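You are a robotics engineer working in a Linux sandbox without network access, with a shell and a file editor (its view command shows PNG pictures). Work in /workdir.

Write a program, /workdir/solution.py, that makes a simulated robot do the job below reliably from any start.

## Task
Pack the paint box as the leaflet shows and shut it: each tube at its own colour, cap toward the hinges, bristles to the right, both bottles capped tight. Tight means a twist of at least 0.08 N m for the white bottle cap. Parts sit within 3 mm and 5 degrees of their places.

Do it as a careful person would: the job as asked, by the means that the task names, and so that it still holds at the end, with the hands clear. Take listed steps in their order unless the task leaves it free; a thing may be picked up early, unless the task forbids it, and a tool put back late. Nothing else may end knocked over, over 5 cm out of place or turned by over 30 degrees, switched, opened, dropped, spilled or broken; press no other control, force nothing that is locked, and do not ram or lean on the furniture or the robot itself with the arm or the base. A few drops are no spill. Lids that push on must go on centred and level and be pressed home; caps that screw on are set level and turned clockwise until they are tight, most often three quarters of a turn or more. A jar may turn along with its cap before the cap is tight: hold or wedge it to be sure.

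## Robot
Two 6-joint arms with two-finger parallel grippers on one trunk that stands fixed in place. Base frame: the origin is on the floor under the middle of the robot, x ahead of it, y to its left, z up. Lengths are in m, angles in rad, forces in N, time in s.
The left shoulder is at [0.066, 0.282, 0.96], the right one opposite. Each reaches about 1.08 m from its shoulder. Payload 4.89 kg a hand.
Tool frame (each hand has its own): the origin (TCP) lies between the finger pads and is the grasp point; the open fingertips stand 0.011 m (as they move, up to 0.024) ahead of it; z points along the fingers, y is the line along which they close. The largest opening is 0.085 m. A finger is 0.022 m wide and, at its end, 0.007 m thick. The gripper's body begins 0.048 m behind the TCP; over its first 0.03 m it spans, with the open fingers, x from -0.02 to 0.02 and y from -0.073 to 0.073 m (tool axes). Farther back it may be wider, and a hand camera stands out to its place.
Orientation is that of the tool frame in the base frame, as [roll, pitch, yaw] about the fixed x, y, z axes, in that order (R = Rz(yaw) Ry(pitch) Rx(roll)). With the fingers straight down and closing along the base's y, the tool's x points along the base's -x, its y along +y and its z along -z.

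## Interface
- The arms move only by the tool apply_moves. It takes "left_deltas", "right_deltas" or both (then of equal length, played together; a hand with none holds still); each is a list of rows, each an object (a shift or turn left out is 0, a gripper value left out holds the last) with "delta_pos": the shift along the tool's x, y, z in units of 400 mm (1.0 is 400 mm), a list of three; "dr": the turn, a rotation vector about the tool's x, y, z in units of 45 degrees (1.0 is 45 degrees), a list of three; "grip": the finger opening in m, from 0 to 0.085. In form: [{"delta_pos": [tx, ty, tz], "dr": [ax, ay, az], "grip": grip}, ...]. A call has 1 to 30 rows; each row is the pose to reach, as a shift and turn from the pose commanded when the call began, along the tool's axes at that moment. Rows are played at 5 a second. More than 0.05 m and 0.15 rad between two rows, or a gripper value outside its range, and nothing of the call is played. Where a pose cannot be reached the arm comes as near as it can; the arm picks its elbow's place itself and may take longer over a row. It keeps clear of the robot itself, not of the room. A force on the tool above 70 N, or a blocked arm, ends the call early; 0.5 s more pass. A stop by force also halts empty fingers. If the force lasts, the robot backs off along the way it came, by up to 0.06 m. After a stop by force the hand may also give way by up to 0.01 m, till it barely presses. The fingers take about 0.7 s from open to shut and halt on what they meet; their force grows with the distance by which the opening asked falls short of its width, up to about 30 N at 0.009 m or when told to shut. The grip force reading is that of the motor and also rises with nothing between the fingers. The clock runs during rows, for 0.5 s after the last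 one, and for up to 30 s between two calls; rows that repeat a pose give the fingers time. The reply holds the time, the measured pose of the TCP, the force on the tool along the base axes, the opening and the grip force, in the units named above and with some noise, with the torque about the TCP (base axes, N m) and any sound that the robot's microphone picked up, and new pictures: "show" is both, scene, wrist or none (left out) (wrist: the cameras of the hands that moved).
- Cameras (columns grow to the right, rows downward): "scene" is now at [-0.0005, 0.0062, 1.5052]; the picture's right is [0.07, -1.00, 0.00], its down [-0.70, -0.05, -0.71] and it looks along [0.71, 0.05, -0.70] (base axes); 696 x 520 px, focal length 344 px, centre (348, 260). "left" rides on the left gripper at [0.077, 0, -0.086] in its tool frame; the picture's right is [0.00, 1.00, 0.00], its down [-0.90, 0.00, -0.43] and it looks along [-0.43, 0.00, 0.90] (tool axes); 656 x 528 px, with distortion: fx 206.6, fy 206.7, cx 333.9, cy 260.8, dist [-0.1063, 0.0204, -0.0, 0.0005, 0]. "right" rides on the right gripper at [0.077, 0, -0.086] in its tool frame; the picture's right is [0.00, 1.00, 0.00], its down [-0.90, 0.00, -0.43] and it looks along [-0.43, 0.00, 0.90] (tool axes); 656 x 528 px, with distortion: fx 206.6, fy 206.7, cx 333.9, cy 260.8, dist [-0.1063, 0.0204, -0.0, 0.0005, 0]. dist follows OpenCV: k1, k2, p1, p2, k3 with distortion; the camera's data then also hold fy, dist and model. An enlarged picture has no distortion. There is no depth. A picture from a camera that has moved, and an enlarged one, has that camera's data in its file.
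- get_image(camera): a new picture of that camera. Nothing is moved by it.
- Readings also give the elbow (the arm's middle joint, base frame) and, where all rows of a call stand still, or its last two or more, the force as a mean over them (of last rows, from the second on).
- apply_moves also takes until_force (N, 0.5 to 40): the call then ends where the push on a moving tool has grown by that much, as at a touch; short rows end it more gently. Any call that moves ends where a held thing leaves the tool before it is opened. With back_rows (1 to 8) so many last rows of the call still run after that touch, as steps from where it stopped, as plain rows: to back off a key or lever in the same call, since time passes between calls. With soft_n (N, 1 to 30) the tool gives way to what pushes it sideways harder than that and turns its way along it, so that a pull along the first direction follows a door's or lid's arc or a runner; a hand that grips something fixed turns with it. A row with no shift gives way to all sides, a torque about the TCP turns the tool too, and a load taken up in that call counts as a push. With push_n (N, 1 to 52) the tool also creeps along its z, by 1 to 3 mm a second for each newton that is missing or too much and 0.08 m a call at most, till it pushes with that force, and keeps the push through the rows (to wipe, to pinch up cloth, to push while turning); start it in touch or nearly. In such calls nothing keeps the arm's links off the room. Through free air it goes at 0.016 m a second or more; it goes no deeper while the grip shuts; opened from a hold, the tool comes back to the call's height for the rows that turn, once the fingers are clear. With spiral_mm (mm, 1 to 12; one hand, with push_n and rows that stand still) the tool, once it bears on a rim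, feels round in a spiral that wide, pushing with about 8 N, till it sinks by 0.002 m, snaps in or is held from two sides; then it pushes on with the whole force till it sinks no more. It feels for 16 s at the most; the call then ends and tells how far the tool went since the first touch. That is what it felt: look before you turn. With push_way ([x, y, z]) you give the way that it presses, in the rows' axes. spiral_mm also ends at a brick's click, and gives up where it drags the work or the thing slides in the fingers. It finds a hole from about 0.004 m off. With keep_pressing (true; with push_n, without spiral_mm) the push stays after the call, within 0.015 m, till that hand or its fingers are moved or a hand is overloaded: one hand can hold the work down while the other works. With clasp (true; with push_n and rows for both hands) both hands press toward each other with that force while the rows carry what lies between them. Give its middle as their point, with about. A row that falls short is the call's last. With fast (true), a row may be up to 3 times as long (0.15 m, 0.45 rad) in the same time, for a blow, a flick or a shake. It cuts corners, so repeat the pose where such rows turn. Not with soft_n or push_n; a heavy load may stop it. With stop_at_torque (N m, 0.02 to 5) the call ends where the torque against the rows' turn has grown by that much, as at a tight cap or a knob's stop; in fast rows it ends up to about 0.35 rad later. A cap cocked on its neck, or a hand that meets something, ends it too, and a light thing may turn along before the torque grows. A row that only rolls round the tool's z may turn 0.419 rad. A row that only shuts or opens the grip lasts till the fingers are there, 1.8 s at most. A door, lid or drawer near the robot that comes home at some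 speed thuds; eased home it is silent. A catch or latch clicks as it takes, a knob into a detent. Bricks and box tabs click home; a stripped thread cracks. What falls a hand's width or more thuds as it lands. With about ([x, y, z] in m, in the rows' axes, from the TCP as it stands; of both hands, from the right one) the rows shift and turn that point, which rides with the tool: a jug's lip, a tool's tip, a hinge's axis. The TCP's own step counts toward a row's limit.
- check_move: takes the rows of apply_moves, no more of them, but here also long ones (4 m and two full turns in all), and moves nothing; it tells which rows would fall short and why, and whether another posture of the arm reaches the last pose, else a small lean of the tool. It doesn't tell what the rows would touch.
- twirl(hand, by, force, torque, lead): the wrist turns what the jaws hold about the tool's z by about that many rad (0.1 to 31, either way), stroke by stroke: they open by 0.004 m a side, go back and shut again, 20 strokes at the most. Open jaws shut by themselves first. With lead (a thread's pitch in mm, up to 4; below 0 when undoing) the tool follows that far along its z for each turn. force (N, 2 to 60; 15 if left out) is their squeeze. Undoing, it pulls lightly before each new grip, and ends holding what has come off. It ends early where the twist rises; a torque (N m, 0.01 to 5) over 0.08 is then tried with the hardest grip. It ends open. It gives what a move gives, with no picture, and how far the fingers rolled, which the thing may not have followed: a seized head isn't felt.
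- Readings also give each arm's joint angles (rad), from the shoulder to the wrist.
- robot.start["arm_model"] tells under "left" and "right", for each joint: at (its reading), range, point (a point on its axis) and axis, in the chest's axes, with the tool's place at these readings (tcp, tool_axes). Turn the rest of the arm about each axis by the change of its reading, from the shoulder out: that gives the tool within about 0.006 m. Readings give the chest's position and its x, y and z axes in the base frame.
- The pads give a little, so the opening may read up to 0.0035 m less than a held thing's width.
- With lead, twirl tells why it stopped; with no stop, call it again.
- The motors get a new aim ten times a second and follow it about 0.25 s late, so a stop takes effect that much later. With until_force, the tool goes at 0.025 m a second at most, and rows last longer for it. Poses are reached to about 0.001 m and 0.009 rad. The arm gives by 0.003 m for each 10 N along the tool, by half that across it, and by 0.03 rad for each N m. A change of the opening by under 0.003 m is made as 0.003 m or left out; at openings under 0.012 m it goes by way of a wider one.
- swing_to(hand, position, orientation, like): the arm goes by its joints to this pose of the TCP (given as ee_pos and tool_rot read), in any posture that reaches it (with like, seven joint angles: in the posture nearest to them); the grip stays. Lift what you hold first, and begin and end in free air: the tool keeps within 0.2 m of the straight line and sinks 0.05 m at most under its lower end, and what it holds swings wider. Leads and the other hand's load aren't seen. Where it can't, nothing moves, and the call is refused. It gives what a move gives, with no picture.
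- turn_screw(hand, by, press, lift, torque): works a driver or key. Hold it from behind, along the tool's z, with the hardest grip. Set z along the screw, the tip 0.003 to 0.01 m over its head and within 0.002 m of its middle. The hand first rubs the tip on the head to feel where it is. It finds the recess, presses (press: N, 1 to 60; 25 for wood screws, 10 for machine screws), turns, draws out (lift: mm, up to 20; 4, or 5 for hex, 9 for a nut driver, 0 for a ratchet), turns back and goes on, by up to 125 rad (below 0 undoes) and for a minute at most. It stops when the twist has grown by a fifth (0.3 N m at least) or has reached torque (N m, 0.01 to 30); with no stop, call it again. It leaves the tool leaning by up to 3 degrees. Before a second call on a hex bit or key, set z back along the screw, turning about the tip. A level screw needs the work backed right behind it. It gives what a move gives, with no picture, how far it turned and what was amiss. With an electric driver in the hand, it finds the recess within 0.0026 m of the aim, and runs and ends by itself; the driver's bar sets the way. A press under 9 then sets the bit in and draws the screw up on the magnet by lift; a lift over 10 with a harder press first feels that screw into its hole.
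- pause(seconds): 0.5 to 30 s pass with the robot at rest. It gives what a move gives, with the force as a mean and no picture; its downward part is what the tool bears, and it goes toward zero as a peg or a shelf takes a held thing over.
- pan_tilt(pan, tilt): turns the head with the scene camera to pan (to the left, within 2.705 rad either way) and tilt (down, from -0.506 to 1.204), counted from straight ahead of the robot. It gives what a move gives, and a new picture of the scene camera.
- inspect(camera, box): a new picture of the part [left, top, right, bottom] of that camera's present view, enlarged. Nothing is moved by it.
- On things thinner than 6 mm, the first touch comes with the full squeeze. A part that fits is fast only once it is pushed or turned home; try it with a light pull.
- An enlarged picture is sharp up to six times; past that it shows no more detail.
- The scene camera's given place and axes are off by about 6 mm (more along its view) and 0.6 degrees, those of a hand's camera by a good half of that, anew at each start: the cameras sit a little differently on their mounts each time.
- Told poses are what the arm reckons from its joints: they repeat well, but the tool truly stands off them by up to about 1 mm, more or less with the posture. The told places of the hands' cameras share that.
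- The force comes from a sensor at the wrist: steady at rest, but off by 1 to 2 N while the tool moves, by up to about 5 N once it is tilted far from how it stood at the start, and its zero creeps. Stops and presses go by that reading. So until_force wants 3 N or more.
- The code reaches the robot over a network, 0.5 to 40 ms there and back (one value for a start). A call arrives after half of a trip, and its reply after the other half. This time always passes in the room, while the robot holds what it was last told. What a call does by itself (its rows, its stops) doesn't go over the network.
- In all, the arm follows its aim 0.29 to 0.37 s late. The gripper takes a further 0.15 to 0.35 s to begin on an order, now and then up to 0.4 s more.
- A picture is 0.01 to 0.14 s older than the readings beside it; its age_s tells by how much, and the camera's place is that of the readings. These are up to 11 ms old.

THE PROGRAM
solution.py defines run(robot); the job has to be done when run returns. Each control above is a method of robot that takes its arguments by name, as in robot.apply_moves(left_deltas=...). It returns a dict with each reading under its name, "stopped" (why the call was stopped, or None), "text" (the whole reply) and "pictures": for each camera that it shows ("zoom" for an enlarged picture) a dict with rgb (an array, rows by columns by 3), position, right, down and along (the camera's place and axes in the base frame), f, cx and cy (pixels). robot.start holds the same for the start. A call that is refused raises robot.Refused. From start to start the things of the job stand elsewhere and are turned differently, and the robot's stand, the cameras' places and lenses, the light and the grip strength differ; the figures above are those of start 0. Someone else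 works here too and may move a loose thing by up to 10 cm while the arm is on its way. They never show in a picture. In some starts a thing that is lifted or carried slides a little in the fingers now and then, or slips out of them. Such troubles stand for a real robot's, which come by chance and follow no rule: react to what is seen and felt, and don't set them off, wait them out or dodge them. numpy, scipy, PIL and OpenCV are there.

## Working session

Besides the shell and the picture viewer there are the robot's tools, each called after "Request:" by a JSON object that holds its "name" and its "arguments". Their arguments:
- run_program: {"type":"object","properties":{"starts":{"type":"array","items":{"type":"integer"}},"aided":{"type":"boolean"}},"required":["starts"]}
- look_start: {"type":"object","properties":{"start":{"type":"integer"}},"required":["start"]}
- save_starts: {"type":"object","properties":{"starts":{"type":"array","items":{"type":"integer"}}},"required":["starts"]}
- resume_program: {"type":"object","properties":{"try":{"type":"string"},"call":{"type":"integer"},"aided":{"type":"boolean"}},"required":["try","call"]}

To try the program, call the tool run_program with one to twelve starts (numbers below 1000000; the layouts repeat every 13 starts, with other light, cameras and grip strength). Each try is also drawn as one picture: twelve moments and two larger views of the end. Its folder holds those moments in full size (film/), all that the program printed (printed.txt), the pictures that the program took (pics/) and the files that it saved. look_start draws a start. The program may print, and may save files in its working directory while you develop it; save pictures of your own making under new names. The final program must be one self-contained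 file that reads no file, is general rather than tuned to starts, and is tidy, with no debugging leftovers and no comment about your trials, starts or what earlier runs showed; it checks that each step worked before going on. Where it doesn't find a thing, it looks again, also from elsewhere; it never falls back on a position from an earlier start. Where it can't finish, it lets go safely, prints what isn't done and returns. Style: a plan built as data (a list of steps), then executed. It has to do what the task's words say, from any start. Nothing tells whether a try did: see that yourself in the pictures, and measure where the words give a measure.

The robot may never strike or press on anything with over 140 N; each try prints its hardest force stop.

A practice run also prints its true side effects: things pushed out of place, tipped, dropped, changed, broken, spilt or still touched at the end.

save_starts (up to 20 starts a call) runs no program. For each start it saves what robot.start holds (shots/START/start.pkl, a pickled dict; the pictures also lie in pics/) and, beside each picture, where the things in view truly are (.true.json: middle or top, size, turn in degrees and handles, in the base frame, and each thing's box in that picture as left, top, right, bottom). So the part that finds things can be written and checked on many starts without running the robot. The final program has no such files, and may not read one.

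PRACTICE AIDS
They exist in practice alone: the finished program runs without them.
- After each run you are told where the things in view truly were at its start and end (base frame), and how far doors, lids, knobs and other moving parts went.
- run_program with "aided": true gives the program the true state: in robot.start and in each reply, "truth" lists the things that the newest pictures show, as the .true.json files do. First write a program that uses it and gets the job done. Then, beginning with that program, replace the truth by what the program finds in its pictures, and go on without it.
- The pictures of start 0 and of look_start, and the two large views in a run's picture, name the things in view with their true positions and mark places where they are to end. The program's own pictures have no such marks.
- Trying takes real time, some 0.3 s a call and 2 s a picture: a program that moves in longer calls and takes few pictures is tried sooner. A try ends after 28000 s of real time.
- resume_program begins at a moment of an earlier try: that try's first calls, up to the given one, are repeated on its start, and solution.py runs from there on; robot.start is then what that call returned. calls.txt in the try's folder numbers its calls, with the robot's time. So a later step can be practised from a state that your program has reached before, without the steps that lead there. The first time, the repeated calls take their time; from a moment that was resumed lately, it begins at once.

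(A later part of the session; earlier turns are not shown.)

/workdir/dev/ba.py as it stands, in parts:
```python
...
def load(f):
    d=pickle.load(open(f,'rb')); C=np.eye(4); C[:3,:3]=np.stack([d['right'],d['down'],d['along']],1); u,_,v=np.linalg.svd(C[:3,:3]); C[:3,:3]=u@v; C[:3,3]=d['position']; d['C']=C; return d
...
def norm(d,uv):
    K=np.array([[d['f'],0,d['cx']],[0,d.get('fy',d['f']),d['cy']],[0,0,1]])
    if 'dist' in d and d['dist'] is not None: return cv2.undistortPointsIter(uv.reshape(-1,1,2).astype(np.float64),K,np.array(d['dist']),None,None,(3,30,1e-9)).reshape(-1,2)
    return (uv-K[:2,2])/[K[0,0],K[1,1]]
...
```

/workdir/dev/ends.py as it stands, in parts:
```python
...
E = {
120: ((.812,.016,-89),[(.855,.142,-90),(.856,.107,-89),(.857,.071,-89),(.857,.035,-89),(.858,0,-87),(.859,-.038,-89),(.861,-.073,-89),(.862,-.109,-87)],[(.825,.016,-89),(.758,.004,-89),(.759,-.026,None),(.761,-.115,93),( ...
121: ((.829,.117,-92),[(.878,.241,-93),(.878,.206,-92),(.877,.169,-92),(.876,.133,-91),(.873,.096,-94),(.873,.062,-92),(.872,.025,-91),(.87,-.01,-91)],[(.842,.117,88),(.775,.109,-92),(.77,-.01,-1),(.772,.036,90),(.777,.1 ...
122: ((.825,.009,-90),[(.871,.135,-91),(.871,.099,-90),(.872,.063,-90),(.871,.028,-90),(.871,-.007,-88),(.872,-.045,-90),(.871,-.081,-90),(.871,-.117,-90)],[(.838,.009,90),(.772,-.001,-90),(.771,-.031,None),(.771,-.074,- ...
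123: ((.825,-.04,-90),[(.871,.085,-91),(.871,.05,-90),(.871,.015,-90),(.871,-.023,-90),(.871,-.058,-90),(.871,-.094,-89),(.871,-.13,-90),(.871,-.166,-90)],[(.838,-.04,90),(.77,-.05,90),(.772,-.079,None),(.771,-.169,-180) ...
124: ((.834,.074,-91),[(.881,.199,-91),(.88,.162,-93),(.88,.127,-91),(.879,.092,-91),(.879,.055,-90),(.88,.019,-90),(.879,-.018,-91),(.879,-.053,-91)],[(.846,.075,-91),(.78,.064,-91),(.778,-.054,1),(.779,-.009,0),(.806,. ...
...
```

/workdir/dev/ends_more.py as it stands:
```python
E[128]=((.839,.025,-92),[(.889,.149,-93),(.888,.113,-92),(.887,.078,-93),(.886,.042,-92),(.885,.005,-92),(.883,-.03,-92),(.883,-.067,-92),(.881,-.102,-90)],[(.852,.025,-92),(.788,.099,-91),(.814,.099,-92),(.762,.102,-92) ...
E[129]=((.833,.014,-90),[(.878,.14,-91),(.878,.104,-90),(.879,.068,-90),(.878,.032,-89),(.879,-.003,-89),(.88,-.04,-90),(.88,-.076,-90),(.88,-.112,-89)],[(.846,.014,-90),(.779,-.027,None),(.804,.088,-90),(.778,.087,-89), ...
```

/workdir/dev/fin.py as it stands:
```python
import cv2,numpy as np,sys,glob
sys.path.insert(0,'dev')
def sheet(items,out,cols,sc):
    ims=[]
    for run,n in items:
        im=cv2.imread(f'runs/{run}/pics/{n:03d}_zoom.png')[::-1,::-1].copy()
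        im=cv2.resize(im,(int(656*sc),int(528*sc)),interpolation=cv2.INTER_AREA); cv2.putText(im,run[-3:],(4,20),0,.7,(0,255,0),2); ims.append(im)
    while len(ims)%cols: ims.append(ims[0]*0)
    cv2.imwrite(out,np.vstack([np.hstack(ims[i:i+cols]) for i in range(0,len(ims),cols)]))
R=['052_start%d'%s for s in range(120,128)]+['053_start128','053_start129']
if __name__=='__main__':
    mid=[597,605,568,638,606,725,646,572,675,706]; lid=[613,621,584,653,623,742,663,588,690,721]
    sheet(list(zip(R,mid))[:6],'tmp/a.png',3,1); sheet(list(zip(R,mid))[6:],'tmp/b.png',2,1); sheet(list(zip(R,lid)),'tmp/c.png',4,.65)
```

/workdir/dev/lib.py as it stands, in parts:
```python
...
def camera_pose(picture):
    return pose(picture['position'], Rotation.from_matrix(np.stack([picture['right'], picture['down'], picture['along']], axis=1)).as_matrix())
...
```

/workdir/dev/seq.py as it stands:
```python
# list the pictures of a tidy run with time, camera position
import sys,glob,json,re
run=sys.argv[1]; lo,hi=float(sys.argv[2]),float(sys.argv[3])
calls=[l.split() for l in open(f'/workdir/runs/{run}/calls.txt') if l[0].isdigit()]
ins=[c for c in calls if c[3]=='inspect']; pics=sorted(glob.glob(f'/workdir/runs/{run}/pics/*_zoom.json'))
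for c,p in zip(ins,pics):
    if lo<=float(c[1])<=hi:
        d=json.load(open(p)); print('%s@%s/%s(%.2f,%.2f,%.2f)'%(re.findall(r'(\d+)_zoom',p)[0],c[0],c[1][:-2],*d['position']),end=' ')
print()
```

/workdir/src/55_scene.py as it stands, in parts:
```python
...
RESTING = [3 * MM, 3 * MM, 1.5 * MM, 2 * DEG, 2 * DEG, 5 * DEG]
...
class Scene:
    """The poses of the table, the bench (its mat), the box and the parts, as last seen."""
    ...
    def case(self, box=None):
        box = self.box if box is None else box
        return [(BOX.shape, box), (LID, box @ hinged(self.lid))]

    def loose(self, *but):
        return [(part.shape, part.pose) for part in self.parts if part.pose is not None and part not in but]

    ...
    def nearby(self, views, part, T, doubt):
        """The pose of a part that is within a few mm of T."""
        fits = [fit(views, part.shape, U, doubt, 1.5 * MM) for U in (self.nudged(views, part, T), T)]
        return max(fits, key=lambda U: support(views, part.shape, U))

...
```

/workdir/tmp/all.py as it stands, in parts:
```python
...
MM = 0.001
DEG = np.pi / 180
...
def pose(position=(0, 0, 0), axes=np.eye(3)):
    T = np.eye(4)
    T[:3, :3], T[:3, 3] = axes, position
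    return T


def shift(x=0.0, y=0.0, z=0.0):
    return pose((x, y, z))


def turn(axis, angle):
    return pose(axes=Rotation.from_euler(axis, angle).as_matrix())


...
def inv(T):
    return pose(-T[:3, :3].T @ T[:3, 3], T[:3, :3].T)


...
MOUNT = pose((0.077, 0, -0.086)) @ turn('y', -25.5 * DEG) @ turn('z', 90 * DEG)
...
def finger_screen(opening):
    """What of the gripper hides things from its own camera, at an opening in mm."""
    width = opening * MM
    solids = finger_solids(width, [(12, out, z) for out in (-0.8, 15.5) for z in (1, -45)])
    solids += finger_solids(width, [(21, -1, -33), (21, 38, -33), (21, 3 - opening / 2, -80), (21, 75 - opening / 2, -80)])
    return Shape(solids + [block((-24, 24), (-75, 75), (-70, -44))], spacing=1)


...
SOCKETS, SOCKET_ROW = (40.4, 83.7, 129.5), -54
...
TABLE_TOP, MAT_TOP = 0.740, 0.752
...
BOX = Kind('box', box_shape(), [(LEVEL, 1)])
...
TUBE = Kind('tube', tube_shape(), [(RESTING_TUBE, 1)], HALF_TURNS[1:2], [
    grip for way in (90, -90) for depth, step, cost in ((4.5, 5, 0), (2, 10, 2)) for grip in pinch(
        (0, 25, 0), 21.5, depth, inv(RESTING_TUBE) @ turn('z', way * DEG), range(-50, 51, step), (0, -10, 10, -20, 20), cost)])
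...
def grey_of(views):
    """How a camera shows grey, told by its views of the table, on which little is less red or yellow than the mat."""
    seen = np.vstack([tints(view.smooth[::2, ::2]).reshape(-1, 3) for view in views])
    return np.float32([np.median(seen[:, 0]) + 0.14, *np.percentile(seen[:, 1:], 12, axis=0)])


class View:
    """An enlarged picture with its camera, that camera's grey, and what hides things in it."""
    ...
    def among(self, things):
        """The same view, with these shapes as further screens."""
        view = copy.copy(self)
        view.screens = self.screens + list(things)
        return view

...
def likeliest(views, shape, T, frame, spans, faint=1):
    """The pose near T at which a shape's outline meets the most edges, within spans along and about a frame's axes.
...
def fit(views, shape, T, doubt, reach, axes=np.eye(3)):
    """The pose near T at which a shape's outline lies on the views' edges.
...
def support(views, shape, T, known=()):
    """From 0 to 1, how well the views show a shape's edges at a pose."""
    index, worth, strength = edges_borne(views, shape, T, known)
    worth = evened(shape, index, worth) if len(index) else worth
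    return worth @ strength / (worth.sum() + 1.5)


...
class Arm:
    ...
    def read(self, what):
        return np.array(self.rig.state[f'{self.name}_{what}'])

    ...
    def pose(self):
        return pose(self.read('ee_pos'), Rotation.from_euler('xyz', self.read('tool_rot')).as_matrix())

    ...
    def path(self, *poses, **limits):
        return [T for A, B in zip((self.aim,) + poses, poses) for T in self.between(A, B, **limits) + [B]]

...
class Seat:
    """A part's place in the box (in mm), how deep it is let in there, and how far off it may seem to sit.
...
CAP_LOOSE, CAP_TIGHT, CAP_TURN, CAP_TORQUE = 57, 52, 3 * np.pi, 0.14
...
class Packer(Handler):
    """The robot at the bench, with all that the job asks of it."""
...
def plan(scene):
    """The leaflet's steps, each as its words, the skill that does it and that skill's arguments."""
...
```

```bash
cd /workdir && cat > dev/t92.py <<'E'
exec(open('dev/lib.py').read()); exec(open('dev/ends.py').read().split('OTH=')[0])
import re
def zoom(run,n):
    d=json.load(open(f'runs/{run}/pics/{n:03d}_zoom.json')); d['rgb']=cv2.imread(f'runs/{run}/pics/{n:03d}_zoom.png')[...,::-1].copy()
    C=camera_pose(d); return View(d,C,[(finger_screen(85),C@inv(MOUNT))])
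for run in sorted(os.path.basename(r) for r in glob.glob('runs/05[2-9]_start*')):
    s=int(run.split('start')[1])
    if s not in E or (len(sys.argv)>1 and s<int(sys.argv[1])): continue
    ns=[int(re.findall(r'(\d+)_zoom',p)[0]) for p in sorted(glob.glob(f'runs/{run}/pics/*_zoom.json'))]
    ns=[n for n in ns[-12:] if abs(json.load(open(f'runs/{run}/pics/{n:03d}_zoom.json'))['position'][2]-.988)<.004][-3:]
    S=Scene(); b=E[s][0]; box=pose((b[0],b[1],MAT_TOP))@turn('z',b[2]*DEG); S.box=box
    seats=[(a[2],a[3]) for a in plan(S) if a[1] is Packer.pack]+[(c,Seat((x,SOCKET_ROW,CAP_TIGHT),0)) for c,x in zip(S.caps,SOCKETS[1:])]
    views=[zoom(run,n) for n in ns]
    for v in views:   # set each camera right by the box it sees
        v.grey=grey_of(views); w=[v.among([(p.shape,box@q.pose) for p,q in seats]+S.case()[1:])]
        T=likeliest(w,BOX.shape,box,box,[8*MM,8*MM,0,0,0,2*DEG])
        for r in (3*MM,1.5*MM): T=fit(w,BOX.shape,T,[3*MM]*3+[1*DEG]*3,r)
        v.camera=box@inv(T)@v.camera
    for p,q in seats: p.pose=box@q.pose
    out=[]
    for p,q in seats:
        w=[v.among(S.case()+S.loose(p)) for v in views]; T=S.nearby(w,p,box@q.pose,RESTING); d=inv(box@q.pose)@T
        ang=np.degrees(np.arccos(np.clip(d[2,2] if p.kind.round else d[1,1] if p.kind is TUBE else d[0,0],-1,1)))
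        out.append((p.name,np.linalg.norm(d[:3,3])/MM,ang,support(w,p.shape,T)))
    w=sorted(out,key=lambda e:-e[1]); print(s,' | '.join('%s %.1f'%e[:2] for e in w[:3]),' || brushes',[round(float(e[1]),1) for e in out if e[0]=='brush'],'caps',[round(float(e[1]),1) for e in out[-2:]],'worst turn %s %.1f'%max(out,key=lambda e:e[2])[::2],'min support %.2f'%min(e[3] for e in out),flush=True)
E
timeout 570 python dev/t92.py
```

```text
120 cap 2.5 | cap 1.9 | white tube 1.7  || brushes [0.6, 0.9, 1.0] caps [1.9, 2.5] worst turn cap 3.1 min support 0.52
121 bottle 8.3 | cap 5.8 | cap 5.7  || brushes [0.9, 3.1, 4.9] caps [5.7, 5.8] worst turn ochre tube 3.7 min support 0.29
122 cap 2.1 | cap 1.7 | divider 1.5  || brushes [0.2, 1.4, 1.0] caps [1.7, 2.1] worst turn cap 2.2 min support 0.50
123 white tube 2.1 | cap 1.9 | cap 1.5  || brushes [0.5, 0.8, 0.7] caps [1.5, 1.9] worst turn cap 1.7 min support 0.50
124 cap 2.2 | white tube 2.0 | yellow tube 1.9  || brushes [0.3, 0.2, 0.6] caps [1.2, 2.2] worst turn yellow tube 2.2 min support 0.49
125 cap 2.0 | divider 1.6 | white tube 1.5  || brushes [1.1, 0.8, 0.4] caps [1.5, 2.0] worst turn cap 2.3 min support 0.50
126 cap 8.2 | bottle 7.4 | brush 7.3  || brushes [2.2, 3.2, 7.3] caps [4.7, 8.2] worst turn dipper 2.7 min support 0.33
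127 white tube 1.8 | cap 1.7 | keeper bar 1.6  || brushes [1.1, 0.8, 0.3] caps [1.4, 1.7] worst turn bottle 1.9 min support 0.56
128 cap 1.6 | keeper bar 1.5 | crimson tube 1.5  || brushes [0.8, 1.0, 0.8] caps [1.3, 1.6] worst turn umber tube 1.6 min support 0.52
129 cap 1.8 | cap 1.4 | violet tube 1.3  || brushes [0.9, 0.6, 0.6] caps [1.4, 1.8] worst turn cap 1.6 min support 0.51
```

```bash
cd /workdir && python dev/seq.py 052_start120 680 790; echo; python dev/seq.py 052_start121 325 450; echo;  python dev/seq.py 052_start123 190 330; echo; python dev/seq.py 052_start124 325 460; echo; python dev/seq.py 052_start126 325 580; echo; python dev/seq.py 052_start127 325 440
```

```text
500@454/681(0.74,-0.20,0.91) 506@460/691(0.76,0.18,0.93) 507@461/691(0.41,0.36,1.11) 509@463/692(0.76,0.18,0.89) 510@464/693(0.41,0.36,1.11) 518@472/702(0.75,0.18,0.93) 520@474/706(0.79,-0.20,0.94) 523@476/707(0.73,-0.20,0.92) 530@483/718(0.75,0.18,0.93) 531@484/718(0.41,0.36,1.11) 533@486/719(0.75,0.18,0.90) 534@487/720(0.41,0.36,1.11) 542@495/729(0.75,0.18,0.93) 545@498/739(0.78,-0.37,0.91) 547@500/741(0.72,-0.37,0.90) 562@514/772(0.71,-0.28,0.99) 564@516/774(0.68,-0.35,0.99) 566@518/777(0.71,-0.41,0.99) 569@520/787(0.70,-0.41,0.93) 571@522/788(0.70,-0.35,0.91) 

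276@242/329(0.61,0.12,0.93) 278@244/330(0.67,0.11,0.91) 282@248/342(0.59,0.01,0.93) 284@250/343(0.65,-0.00,0.91) 292@257/354(0.84,0.01,0.93) 293@258/354(0.41,-0.46,1.11) 295@260/356(0.84,0.01,0.91) 296@261/356(0.41,-0.46,1.11) 314@278/384(0.84,0.01,0.93) 315@279/384(0.41,-0.46,1.11) 318@281/386(0.84,0.00,0.92) 319@282/386(0.41,-0.46,1.11) 321@284/389(0.84,0.01,0.90) 322@285/389(0.41,-0.46,1.11) 333@296/403(0.84,0.01,0.93) 338@300/413(0.80,-0.34,0.93) 340@302/415(0.80,-0.28,0.91) 347@309/426(0.68,0.11,0.91) 348@310/426(0.41,0.36,1.11) 350@312/427(0.68,0.11,0.90) 351@313/427(0.41,0.36,1.11) 360@321/440(0.68,0.11,0.92) 364@325/449(0.54,-0.17,0.93) 

147@125/190(0.80,0.18,0.90) 149@127/191(0.80,0.24,0.88) 163@140/210(0.79,-0.06,0.89) 164@141/210(0.41,-0.46,1.11) 167@143/211(0.79,-0.06,0.85) 168@144/212(0.41,-0.46,1.11) 176@152/221(0.79,-0.06,0.89) 181@156/230(0.67,0.12,0.91) 183@158/231(0.67,0.18,0.89) 194@168/245(0.80,-0.10,0.90) 195@169/245(0.41,0.36,1.11) 203@176/271(0.59,-0.05,0.99) 206@178/273(0.56,-0.11,0.99) 208@180/276(0.59,-0.17,0.99) 211@182/288(0.57,-0.05,0.91) 213@184/289(0.63,-0.05,0.90) 224@194/305(0.81,-0.09,0.91) 225@195/305(0.41,0.36,1.11) 227@197/306(0.81,-0.09,0.88) 228@198/306(0.41,0.36,1.11) 236@206/316(0.81,-0.09,0.92) 241@210/324(0.65,0.36,0.88) 243@212/326(0.65,0.30,0.87) 

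278@246/340(0.58,0.30,0.91) 280@248/341(0.64,0.30,0.89) 290@257/360(0.60,0.23,1.05) 292@259/361(0.59,0.18,1.07) 303@269/380(0.85,0.03,0.93) 304@270/380(0.41,-0.46,1.11) 306@272/382(0.85,0.03,0.91) 307@273/382(0.41,-0.46,1.11) 327@292/411(0.85,0.03,0.93) 328@293/411(0.41,-0.46,1.11) 330@295/413(0.85,0.04,0.93) 331@296/414(0.41,-0.46,1.11) 333@298/416(0.85,0.04,0.91) 334@299/416(0.41,-0.46,1.11) 343@307/427(0.85,0.03,0.94) 347@311/438(0.83,-0.38,0.94) 349@313/439(0.83,-0.32,0.92) 359@322/452(0.70,0.07,0.93) 360@323/452(0.41,0.36,1.11) 362@325/453(0.70,0.07,0.92) 363@326/453(0.41,0.36,1.11) 

277@244/331(0.78,-0.12,0.87) 278@245/331(0.41,-0.46,1.11) 280@247/333(0.78,-0.12,0.84) 281@248/333(0.41,-0.46,1.11) 289@256/343(0.78,-0.12,0.87) 291@258/346(0.79,0.07,0.99) 293@260/349(0.76,0.01,0.99) 296@262/351(0.79,-0.06,0.99) 298@264/359(0.53,-0.11,0.90) 300@266/361(0.50,-0.10,0.83) 304@269/372(0.57,0.10,0.91) 306@271/373(0.54,0.11,0.84) 315@280/389(0.57,0.10,0.91) 318@282/390(0.54,0.11,0.84) 322@286/410(0.56,-0.06,0.91) 325@288/411(0.62,-0.08,0.90) 335@298/429(0.85,0.05,0.93) 336@299/430(0.41,0.36,1.11) 347@309/469(0.66,0.07,0.99) 349@311/471(0.63,0.01,0.99) 352@313/474(0.66,-0.05,0.99) 354@315/494(0.76,-0.10,0.93) 356@317/495(0.70,-0.10,0.91) 364@324/510(0.85,0.12,0.93) 365@325/511(0.41,-0.46,1.10) 367@327/513(0.85,0.12,0.91) 368@328/513(0.41,-0.46,1.10) 381@340/530(0.85,0.12,0.93) 385@344/539(0.83,-0.33,0.94) 387@346/540(0.83,-0.39,0.92) 394@353/551(0.70,0.00,0.93) 395@354/552(0.41,0.36,1.11) 397@356/553(0.70,0.00,0.92) 398@357/553(0.41,0.36,1.11) 407@365/566(0.70,0.00,0.93) 409@367/570(0.88,-0.46,0.95) 411@369/572(0.82,-0.47,0.93) 

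271@238/333(0.75,-0.00,0.99) 273@240/336(0.72,-0.07,0.99) 275@242/338(0.75,-0.13,0.99) 279@245/352(0.60,0.01,0.99) 281@247/354(0.57,-0.06,0.99) 283@249/357(0.60,-0.12,0.99) 286@251/374(0.70,-0.17,0.93) 288@253/376(0.64,-0.16,0.91) 297@262/389(0.80,-0.18,0.93) 298@263/389(0.41,0.36,1.11) 300@265/392(0.80,-0.18,0.90) 301@266/392(0.41,0.36,1.11) 310@274/404(0.80,-0.18,0.93) 312@276/408(0.77,-0.40,0.94) 314@278/409(0.77,-0.46,0.92) 321@284/420(0.66,-0.07,0.93) 322@285/420(0.41,0.36,1.11) 324@287/421(0.66,-0.07,0.92) 325@288/422(0.41,0.36,1.11) 333@296/435(0.66,-0.07,0.93) 335@298/438(0.77,-0.33,0.94) 338@300/439(0.77,-0.39,0.92) 
```

```bash
cd /workdir && python - <<'E'
s=open('dev/t92.py').read()
a=s.index("        T=likeliest(w,BOX.shape"); b=s.index("        v.camera=box@inv(T)")
s=s[:a]+"""        Ts=[]
        for dz in (-6,-3,0,3,6):
            T=likeliest(w,BOX.shape,shift(z=dz*MM)@box,box,[10*MM,10*MM,0,0,0,2*DEG])
            for r in (3*MM,1.5*MM): T=fit(w,BOX.shape,T,[3*MM]*3+[1*DEG]*3,r)
            Ts.append((support(w,BOX.shape,T),T))
        m,T=max(Ts,key=lambda p:p[0]); print('   box support',np.round([t[0] for t in Ts],2),dv(inv(box)@T))
"""+s[b:]
s=s.replace("(len(sys.argv)>1 and s<int(sys.argv[1]))","(len(sys.argv)>1 and str(s) not in sys.argv[1:])")
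open('dev/t92.py','w').write(s)
E
timeout 500 python dev/t92.py 121 126
python - <<'E'
import os; os.chdir('/workdir')
exec(open('dev/fin.py').read().split("if __name__")[0])
sheet([(R[0],n) for n in (545,547,564,571)]+[(R[3],n) for n in (183,194,206,213)]+[(R[7],n) for n in (279,281,283,288)],'tmp/a.png',4,.72)
sheet([(R[1],n) for n in (278,295,314,321)]+[(R[4],n) for n in (280,306,327,333)]+[(R[6],n) for n in (300,306,318,325,335,349,356,367)],'tmp/b.png',4,.72)
E
```

```text
   box support [0.38 0.42 0.35 0.33 0.62] [-0.5  0.9 11.4 -0.   0.4 -0.3]
   box support [0.39 0.39 0.31 0.31 0.34] [-5.9  7.  -4.3 -0.2 -0.  -0.2]
   box support [0.39 0.38 0.35 0.32 0.38] [-7.   3.8 -4.4  0.2 -0.2 -0.2]
121 brush 8.6 | dipper 6.6 | crimson tube 4.2  || brushes [2.4, 1.3, 8.6] caps [1.0, 1.2] worst turn cap 2.2 min support 0.25
   box support [0.43 0.37 0.33 0.32 0.64] [-2.9 -6.   9.1  0.1  0.3 -0.3]
   box support [0.36 0.3  0.34 0.35 0.35] [-2.3 -1.6 -7.  -0.1  0.1 -0.4]
   box support [0.41 0.37 0.34 0.65 0.66] [ 7.3 -3.7  8.8 -0.4 -0.2 -0.3]
126 yellow tube 1.9 | white tube 1.8 | keeper bar 1.4  || brushes [0.7, 0.9, 1.2] caps [0.6, 1.4] worst turn white tube 2.2 min support 0.35
```

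View /workdir/tmp/a.png

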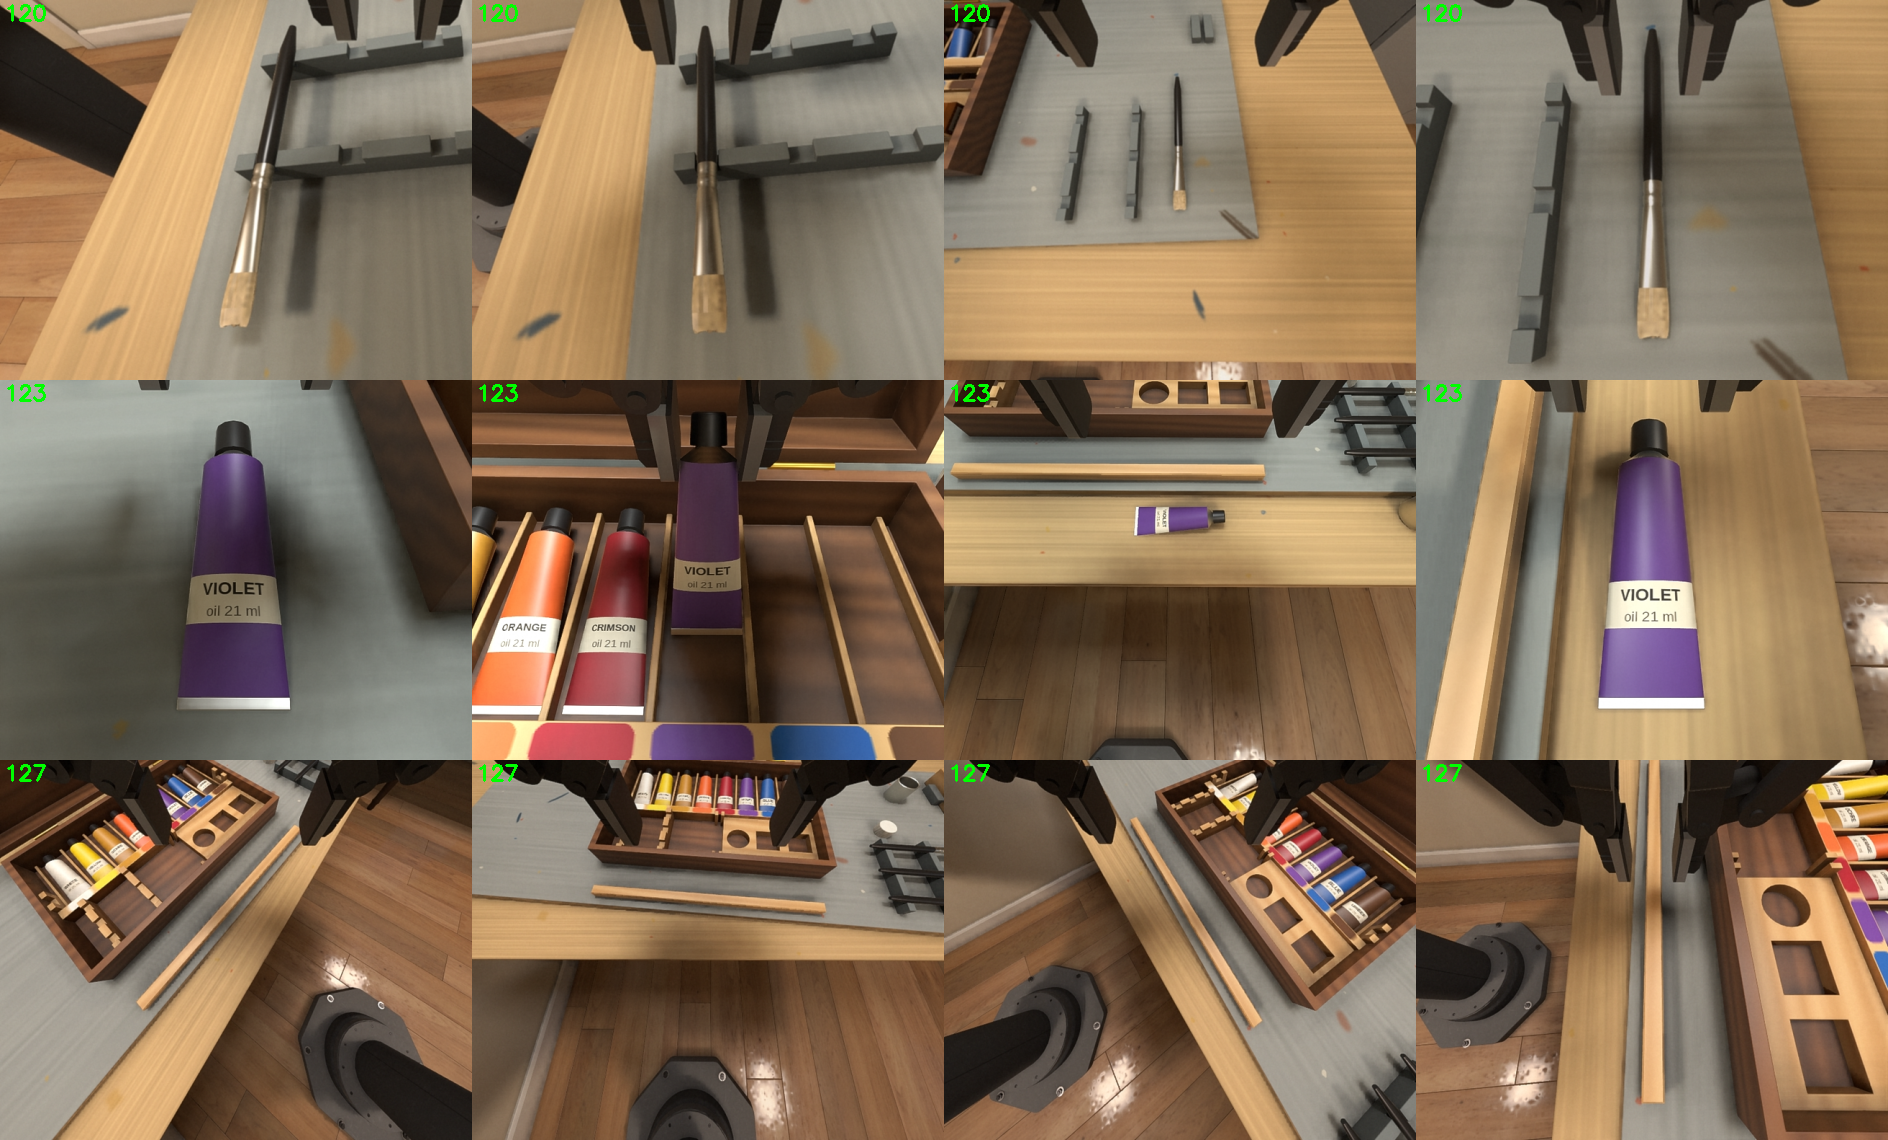

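View /workdir/tmp/b.png

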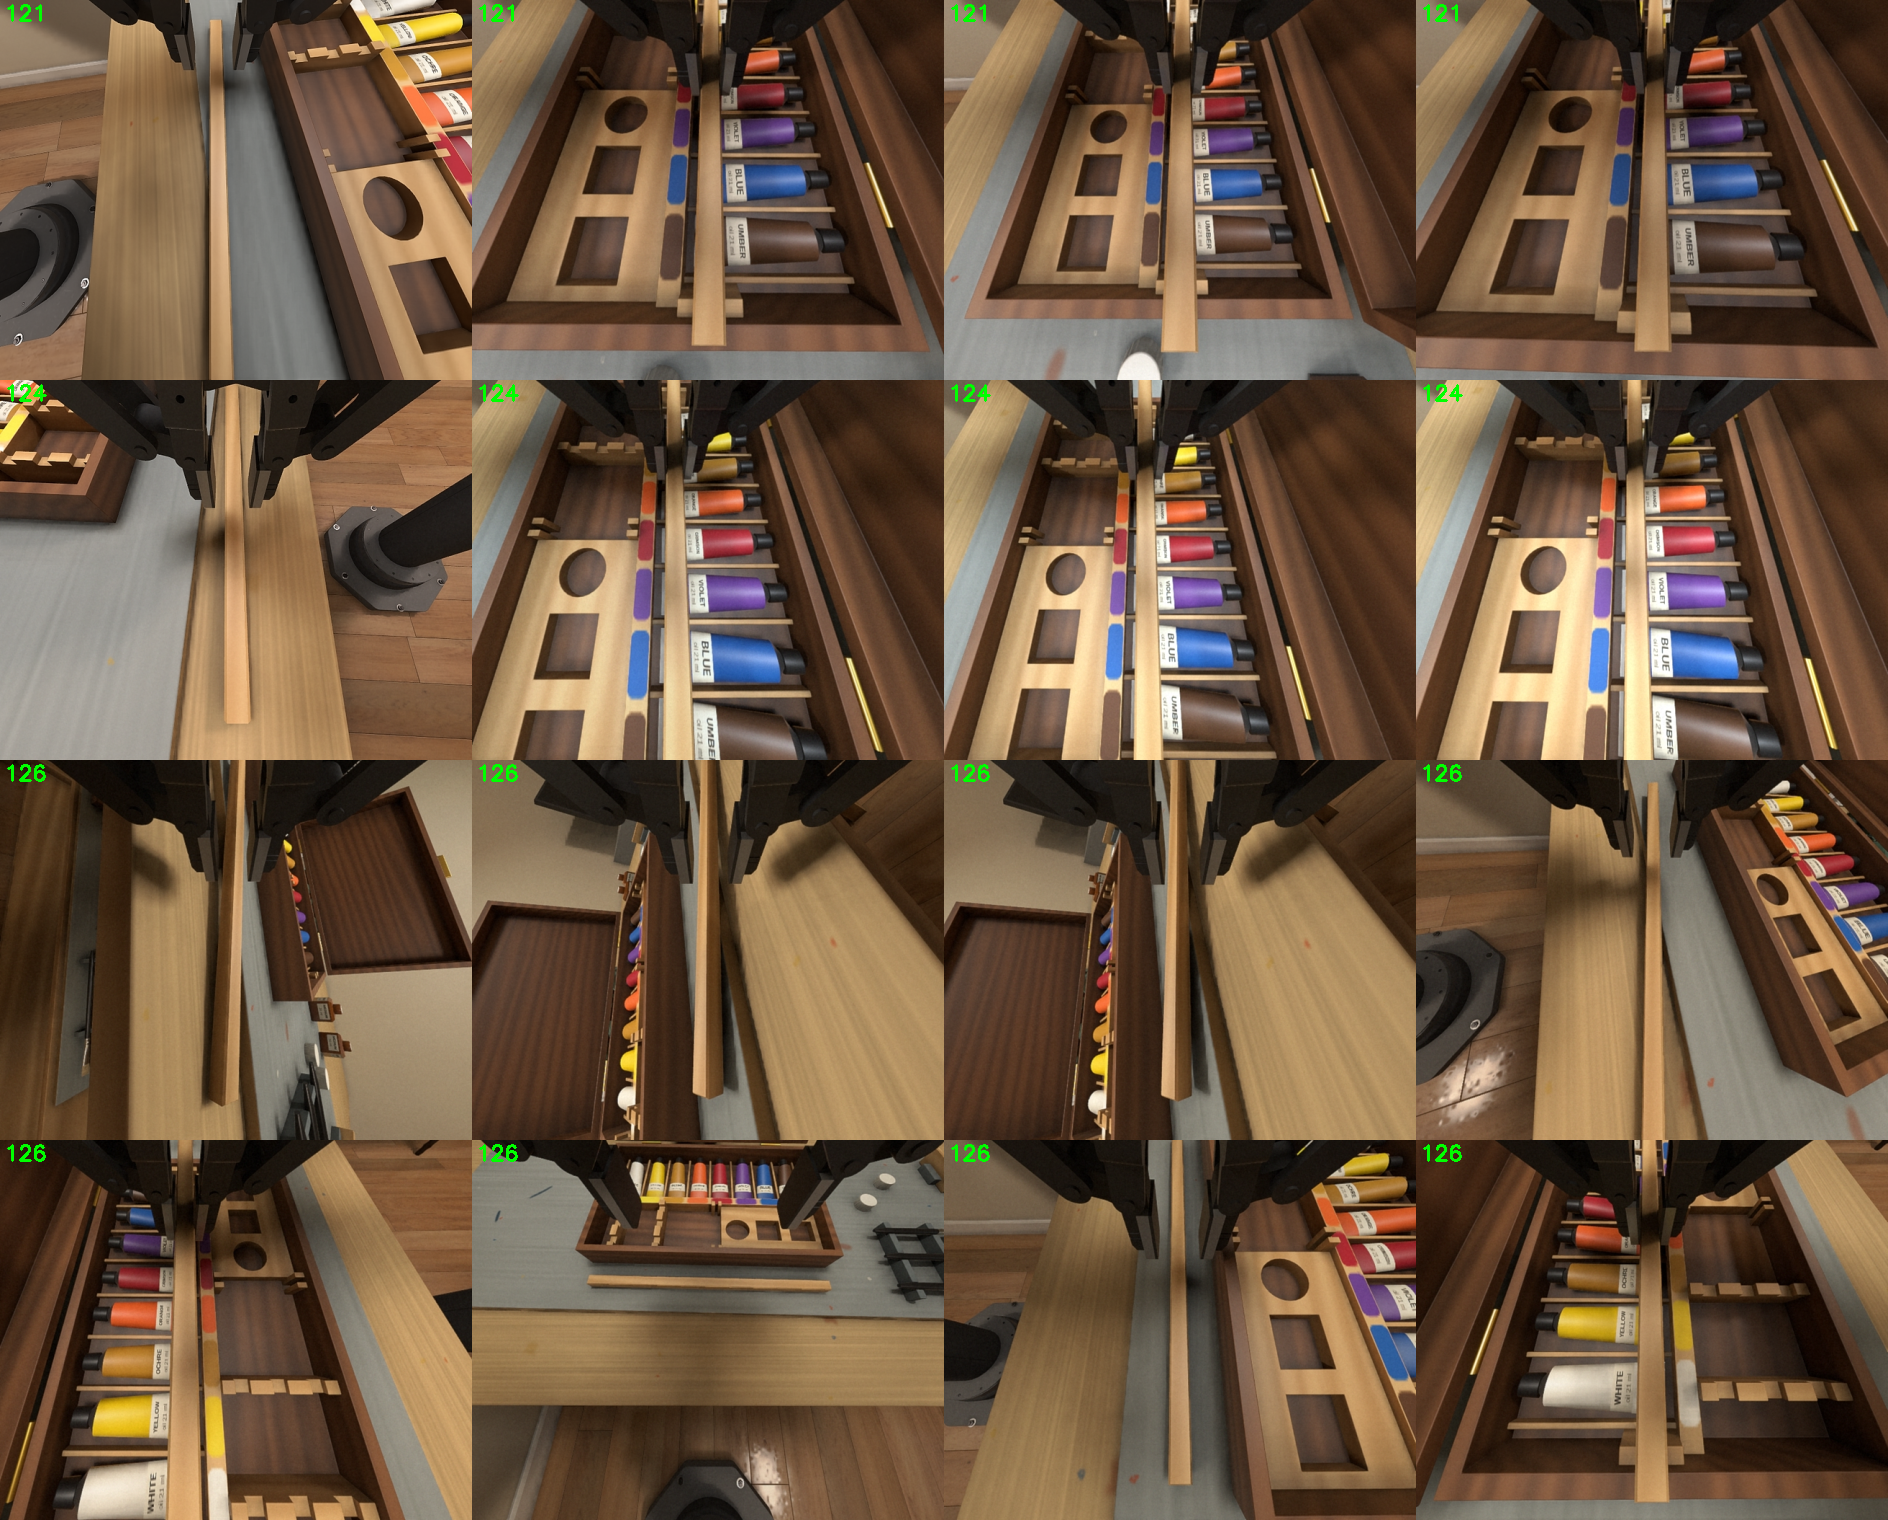

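```bash
cd /workdir && sed -i 's/for dz in (-6,-3,0,3,6)/for dz in (-12,-8,-4,0,4,7,10,13)/' dev/t92.py && timeout 560 python dev/t92.py 121 126; md5sum solution.py tmp/tidy_v2.py
```

```text
   box support [0.39 0.33 0.42 0.35 0.35 0.62 0.62 0.62] [-0.5  0.9 11.4 -0.   0.4 -0.3]
   box support [0.28 0.35 0.38 0.31 0.31 0.33 0.67 0.67] [-0.6  0.6 11.5 -0.2  0.1 -0.3]
   box support [0.26 0.39 0.37 0.35 0.32 0.67 0.67 0.67] [-0.3  0.4 11.6 -0.3 -0.2 -0.2]
121 umber tube 1.7 | crimson tube 1.6 | white tube 1.6  || brushes [0.8, 0.9, 1.4] caps [1.5, 1.5] worst turn crimson tube 2.3 min support 0.52
   box support [0.42 0.43 0.36 0.33 0.35 0.64 0.64 0.45] [-2.9 -6.   9.1  0.1  0.3 -0.3]
   box support [0.37 0.38 0.28 0.34 0.35 0.7  0.7  0.4 ] [ 2.6 -7.5  8.9 -0.1  0.1 -0.4]
   box support [0.31 0.38 0.37 0.34 0.66 0.66 0.66 0.42] [ 7.3 -3.7  8.8 -0.4 -0.2 -0.3]
126 yellow tube 2.0 | cap 1.9 | white tube 1.6  || brushes [0.8, 0.7, 1.0] caps [1.4, 1.9] worst turn white tube 2.1 min support 0.50
2c1b63e9661984643562490ec66ef113  solution.py
2c1b63e9661984643562490ec66ef113  tmp/tidy_v2.py
```

Request:
{"name": "run_program", "arguments": {"starts": [130,131,132]}}

```text
start 130: the program ran to its end; ended at 825 s after 561 calls; force stops 0; side effects: none; picture: runs/054_start130/film.png
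truly, at the start (base frame, m): walnut paint box middle [0.829, 0.086, 0.771], turned -93.0 degrees; small white paint tube middle [0.909, 0.419, 0.758], turned -88.0 degrees; small yellow paint tube middle [0.766, 0.366, 0.758], turned -88.0 degrees; small ochre paint tube middle [0.902, 0.297, 0.758], turned -93.0 degrees; small orange paint tube middle [0.773, 0.488, 0.758], turned -98.0 degrees; small crimson paint tube middle [0.905, 0.358, 0.758], turned -98.0 degrees; small violet paint tube middle [0.762, 0.305, 0.758], turned -98.0 degrees; small blue paint tube middle [0.769, 0.427, 0.758], turned -93.0 degrees; small umber paint tube middle [0.913, 0.48, 0.758], turned -93.0 degrees; tube keeper bar middle [0.654, 0.077, 0.757], turned -82.0 degrees; box divider middle [0.886, -0.313, 0.767], turned -93.0 degrees; box dipper middle [0.815, -0.402, 0.755], turned 122.0 degrees; square medium bottle middle [0.921, -0.135, 0.777], turned -93.0 degrees; square medium bottle middle [0.958, -0.206, 0.777], turned -133.0 degrees; short black brush middle [0.681, -0.211, 0.768], turned -93.0 degrees; short black brush middle [0.721, -0.213, 0.768], turned -93.0 degrees
truly, at the end (base frame, m): walnut paint box middle [0.828, 0.086, 0.771], turned -93.0 degrees; small white paint tube middle [0.88, 0.209, 0.764], turned -94.0 degrees; small yellow paint tube middle [0.879, 0.173, 0.764], turned -92.0 degrees; small ochre paint tube middle [0.877, 0.137, 0.764], turned -93.0 degrees; small crimson paint tube middle [0.873, 0.065, 0.764], turned -94.0 degrees; small violet paint tube middle [0.871, 0.031, 0.764], turned -91.0 degrees; small blue paint tube middle [0.869, -0.006, 0.764], turned -93.0 degrees; small umber paint tube middle [0.867, -0.042, 0.764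], turned -91.0 degrees; tube keeper bar middle [0.841, 0.086, 0.781], turned 87.0 degrees; box divider middle [0.774, 0.079, 0.773], turned -93.0 degrees; box dipper middle [0.772, 0.049, 0.773], turned -176.0 degrees; square medium bottle middle [0.767, -0.04, 0.783], turned -92.0 degrees; square medium bottle middle [0.77, 0.006, 0.783], turned -92.0 degrees; short black brush middle [0.752, 0.163, 0.782], turned -93.0 degrees; short black brush middle [0.778, 0.161, 0.782], turned -94.0 degrees; short black brush middle [0.804, 0.16, 0.782], turned -93.0 degrees

start 131: the program ran to its end; ended at 1102 s after 682 calls; force stops 0; side effects: none; picture: runs/054_start131/film.png
truly, at the start (base frame, m): walnut paint box middle [0.822, 0.012, 0.771], turned -91.0 degrees; small white paint tube middle [0.891, 0.347, 0.758], turned -86.0 degrees; small yellow paint tube middle [0.75, 0.29, 0.758], turned -86.0 degrees; small ochre paint tube middle [0.888, 0.225, 0.758], turned -91.0 degrees; small orange paint tube middle [0.753, 0.412, 0.758], turned -96.0 degrees; small crimson paint tube middle [0.89, 0.286, 0.758], turned -96.0 degrees; small violet paint tube middle [0.748, 0.229, 0.758], turned -96.0 degrees; small blue paint tube middle [0.751, 0.351, 0.758], turned -91.0 degrees; small umber paint tube middle [0.909, 0.46, 0.746], turned 105.0 degrees; tube keeper bar middle [0.663, 0.101, 0.759], turned -93.0 degrees; box divider middle [0.893, -0.385, 0.767], turned -91.0 degrees; box dipper middle [0.936, -0.472, 0.755], turned 53.0 degrees; square medium bottle middle [0.902, -0.219, 0.777], turned -121.0 degrees; square medium bottle middle [0.91, -0.324, 0.777], turned -166.0 degrees; short black brush middle [0.685,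 -0.29, 0.768], turned -91.0 degrees; short black brush middle [0.725, -0.291, 0.768], turned -91.0 degrees
truly, at the end (base frame, m): walnut paint box middle [0.822, 0.012, 0.771], turned -91.0 degrees; small white paint tube middle [0.872, 0.136, 0.764], turned -92.0 degrees; small yellow paint tube middle [0.871, 0.101, 0.764], turned -90.0 degrees; small ochre paint tube middle [0.869, 0.065, 0.764], turned -91.0 degrees; small orange paint tube middle [0.869, 0.03, 0.764], turned -91.0 degrees; small crimson paint tube middle [0.868, -0.008, 0.764], turned -91.0 degrees; small violet paint tube middle [0.867, -0.044, 0.764], turned -91.0 degrees; small blue paint tube middle [0.866, -0.079, 0.764], turned -92.0 degrees; small umber paint tube middle [0.866, -0.114, 0.764], turned -91.0 degrees; tube keeper bar middle [0.835, 0.012, 0.781], turned -91.0 degrees; box divider middle [0.029, -0.216, 0.048], turned 85.0 degrees; box dipper middle [0.936, -0.472, 0.755], turned 53.0 degrees; square medium bottle middle [0.902, -0.219, 0.777], turned -121.0 degrees; square medium bottle middle [0.91, -0.324, 0.777], turned -166.0 degrees; short black brush middle [0.685, -0.29, 0.768], turned -91.0 degrees; short black brush middle [0.725, -0.291, 0.768], turned -91.0 degrees
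there is no way to move the umber tube
the keeper bar is not where it was
the left arm was stopped: stopped in row 30 (left hand): the held thing left the tool; the commanded pose is now the measured one
the divider is not where it was
the divider is not where it was
the divider is not where it was
the divider is not where it was
the fingers did not close on the divider
the fingers did not close on the divider
the fingers did not close on the divider
the fingers did not close on the divider
the fingers did not close on the divider
the fingers did not close on the divider
the divider is not where it was
the divider is not where it was
the divider is not where it was
the fingers did not close on the divider
the fingers did not close on the divider
the fingers did not close on the divider
the divider is not where it was
the divider is not where it was
the divider is not where it was
Stopped, as the divider is not in its place. Not done: slide the divider in; stand the dipper in its socket; stand a bottle in its socket; stand a bottle in its socket; screw a cap on tight; screw a cap on tight; lay a brush in the racks; lay a brush in the racks; lay a brush in the racks; check what lies under the lid; shut the lid

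start 132: the program ran to its end; ended at 833 s after 541 calls; force stops 0; side effects: none; picture: runs/054_start132/film.png
truly, at the start (base frame, m): walnut paint box middle [0.825, 0.01, 0.771], turned -90.0 degrees; small white paint tube middle [0.886, 0.347, 0.758], turned -85.0 degrees; small yellow paint tube middle [0.746, 0.286, 0.758], turned -85.0 degrees; small ochre paint tube middle [0.886, 0.225, 0.758], turned -90.0 degrees; small orange paint tube middle [0.746, 0.408, 0.758], turned -95.0 degrees; small crimson paint tube middle [0.886, 0.286, 0.758], turned -95.0 degrees; small violet paint tube middle [0.746, 0.225, 0.758], turned -95.0 degrees; small blue paint tube middle [0.746, 0.347, 0.758], turned -90.0 degrees; small umber paint tube middle [0.886, 0.408, 0.758], turned -90.0 degrees; tube keeper bar middle [0.677, 0.01, 0.759], turned -90.0 degrees; box divider middle [0.905, -0.385, 0.767], turned -90.0 degrees; box dipper middle [0.817, -0.415, 0.767], turned 92.0 degrees; square medium bottle middle [0.914, -0.187, 0.777], turned -156.0 degrees; square medium bottle middle [1.005, -0.312, 0.765], turned 5.0 degrees; short black brush middle [0.695, -0.295, 0.768], turned -90.0 degrees; short black brush middle [0.735, -0.295, 0.768], turned -90.0 degrees
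truly, at the end (base frame, m): walnut paint box middle [0.824, 0.01, 0.771], turned -90.0 degrees; small white paint tube middle [0.87, 0.134, 0.764], turned -92.0 degrees; small yellow paint tube middle [0.871, 0.1, 0.764], turned -90.0 degrees; small ochre paint tube middle [0.871, 0.064, 0.764], turned -90.0 degrees; small orange paint tube middle [0.871, 0.027, 0.764], turned -90.0 degrees; small crimson paint tube middle [0.871, -0.008, 0.764], turned -90.0 degrees; small violet paint tube middle [0.87, -0.043, 0.764], turned -89.0 degrees; small blue paint tube middle [0.871, -0.082, 0.764], turned -90.0 degrees; small umber paint tube middle [0.871, -0.116, 0.764], turned -89.0 degrees; tube keeper bar middle [0.838, 0.011, 0.781], turned 90.0 degrees; box divider middle [0.77, 0.0, 0.773], turned -90.0 degrees; box dipper middle [0.77, -0.029, 0.773], turned 152.0 degrees; square medium bottle middle [0.77, -0.073, 0.783], turned 91.0 degrees; square medium bottle middle [0.77, -0.119, 0.783], turned 91.0 degrees; short black brush middle [0.771, 0.083, 0.782], turned -90.0 degrees; short black brush middle [0.744, 0.083, 0.782], turned -90.0 degrees
```

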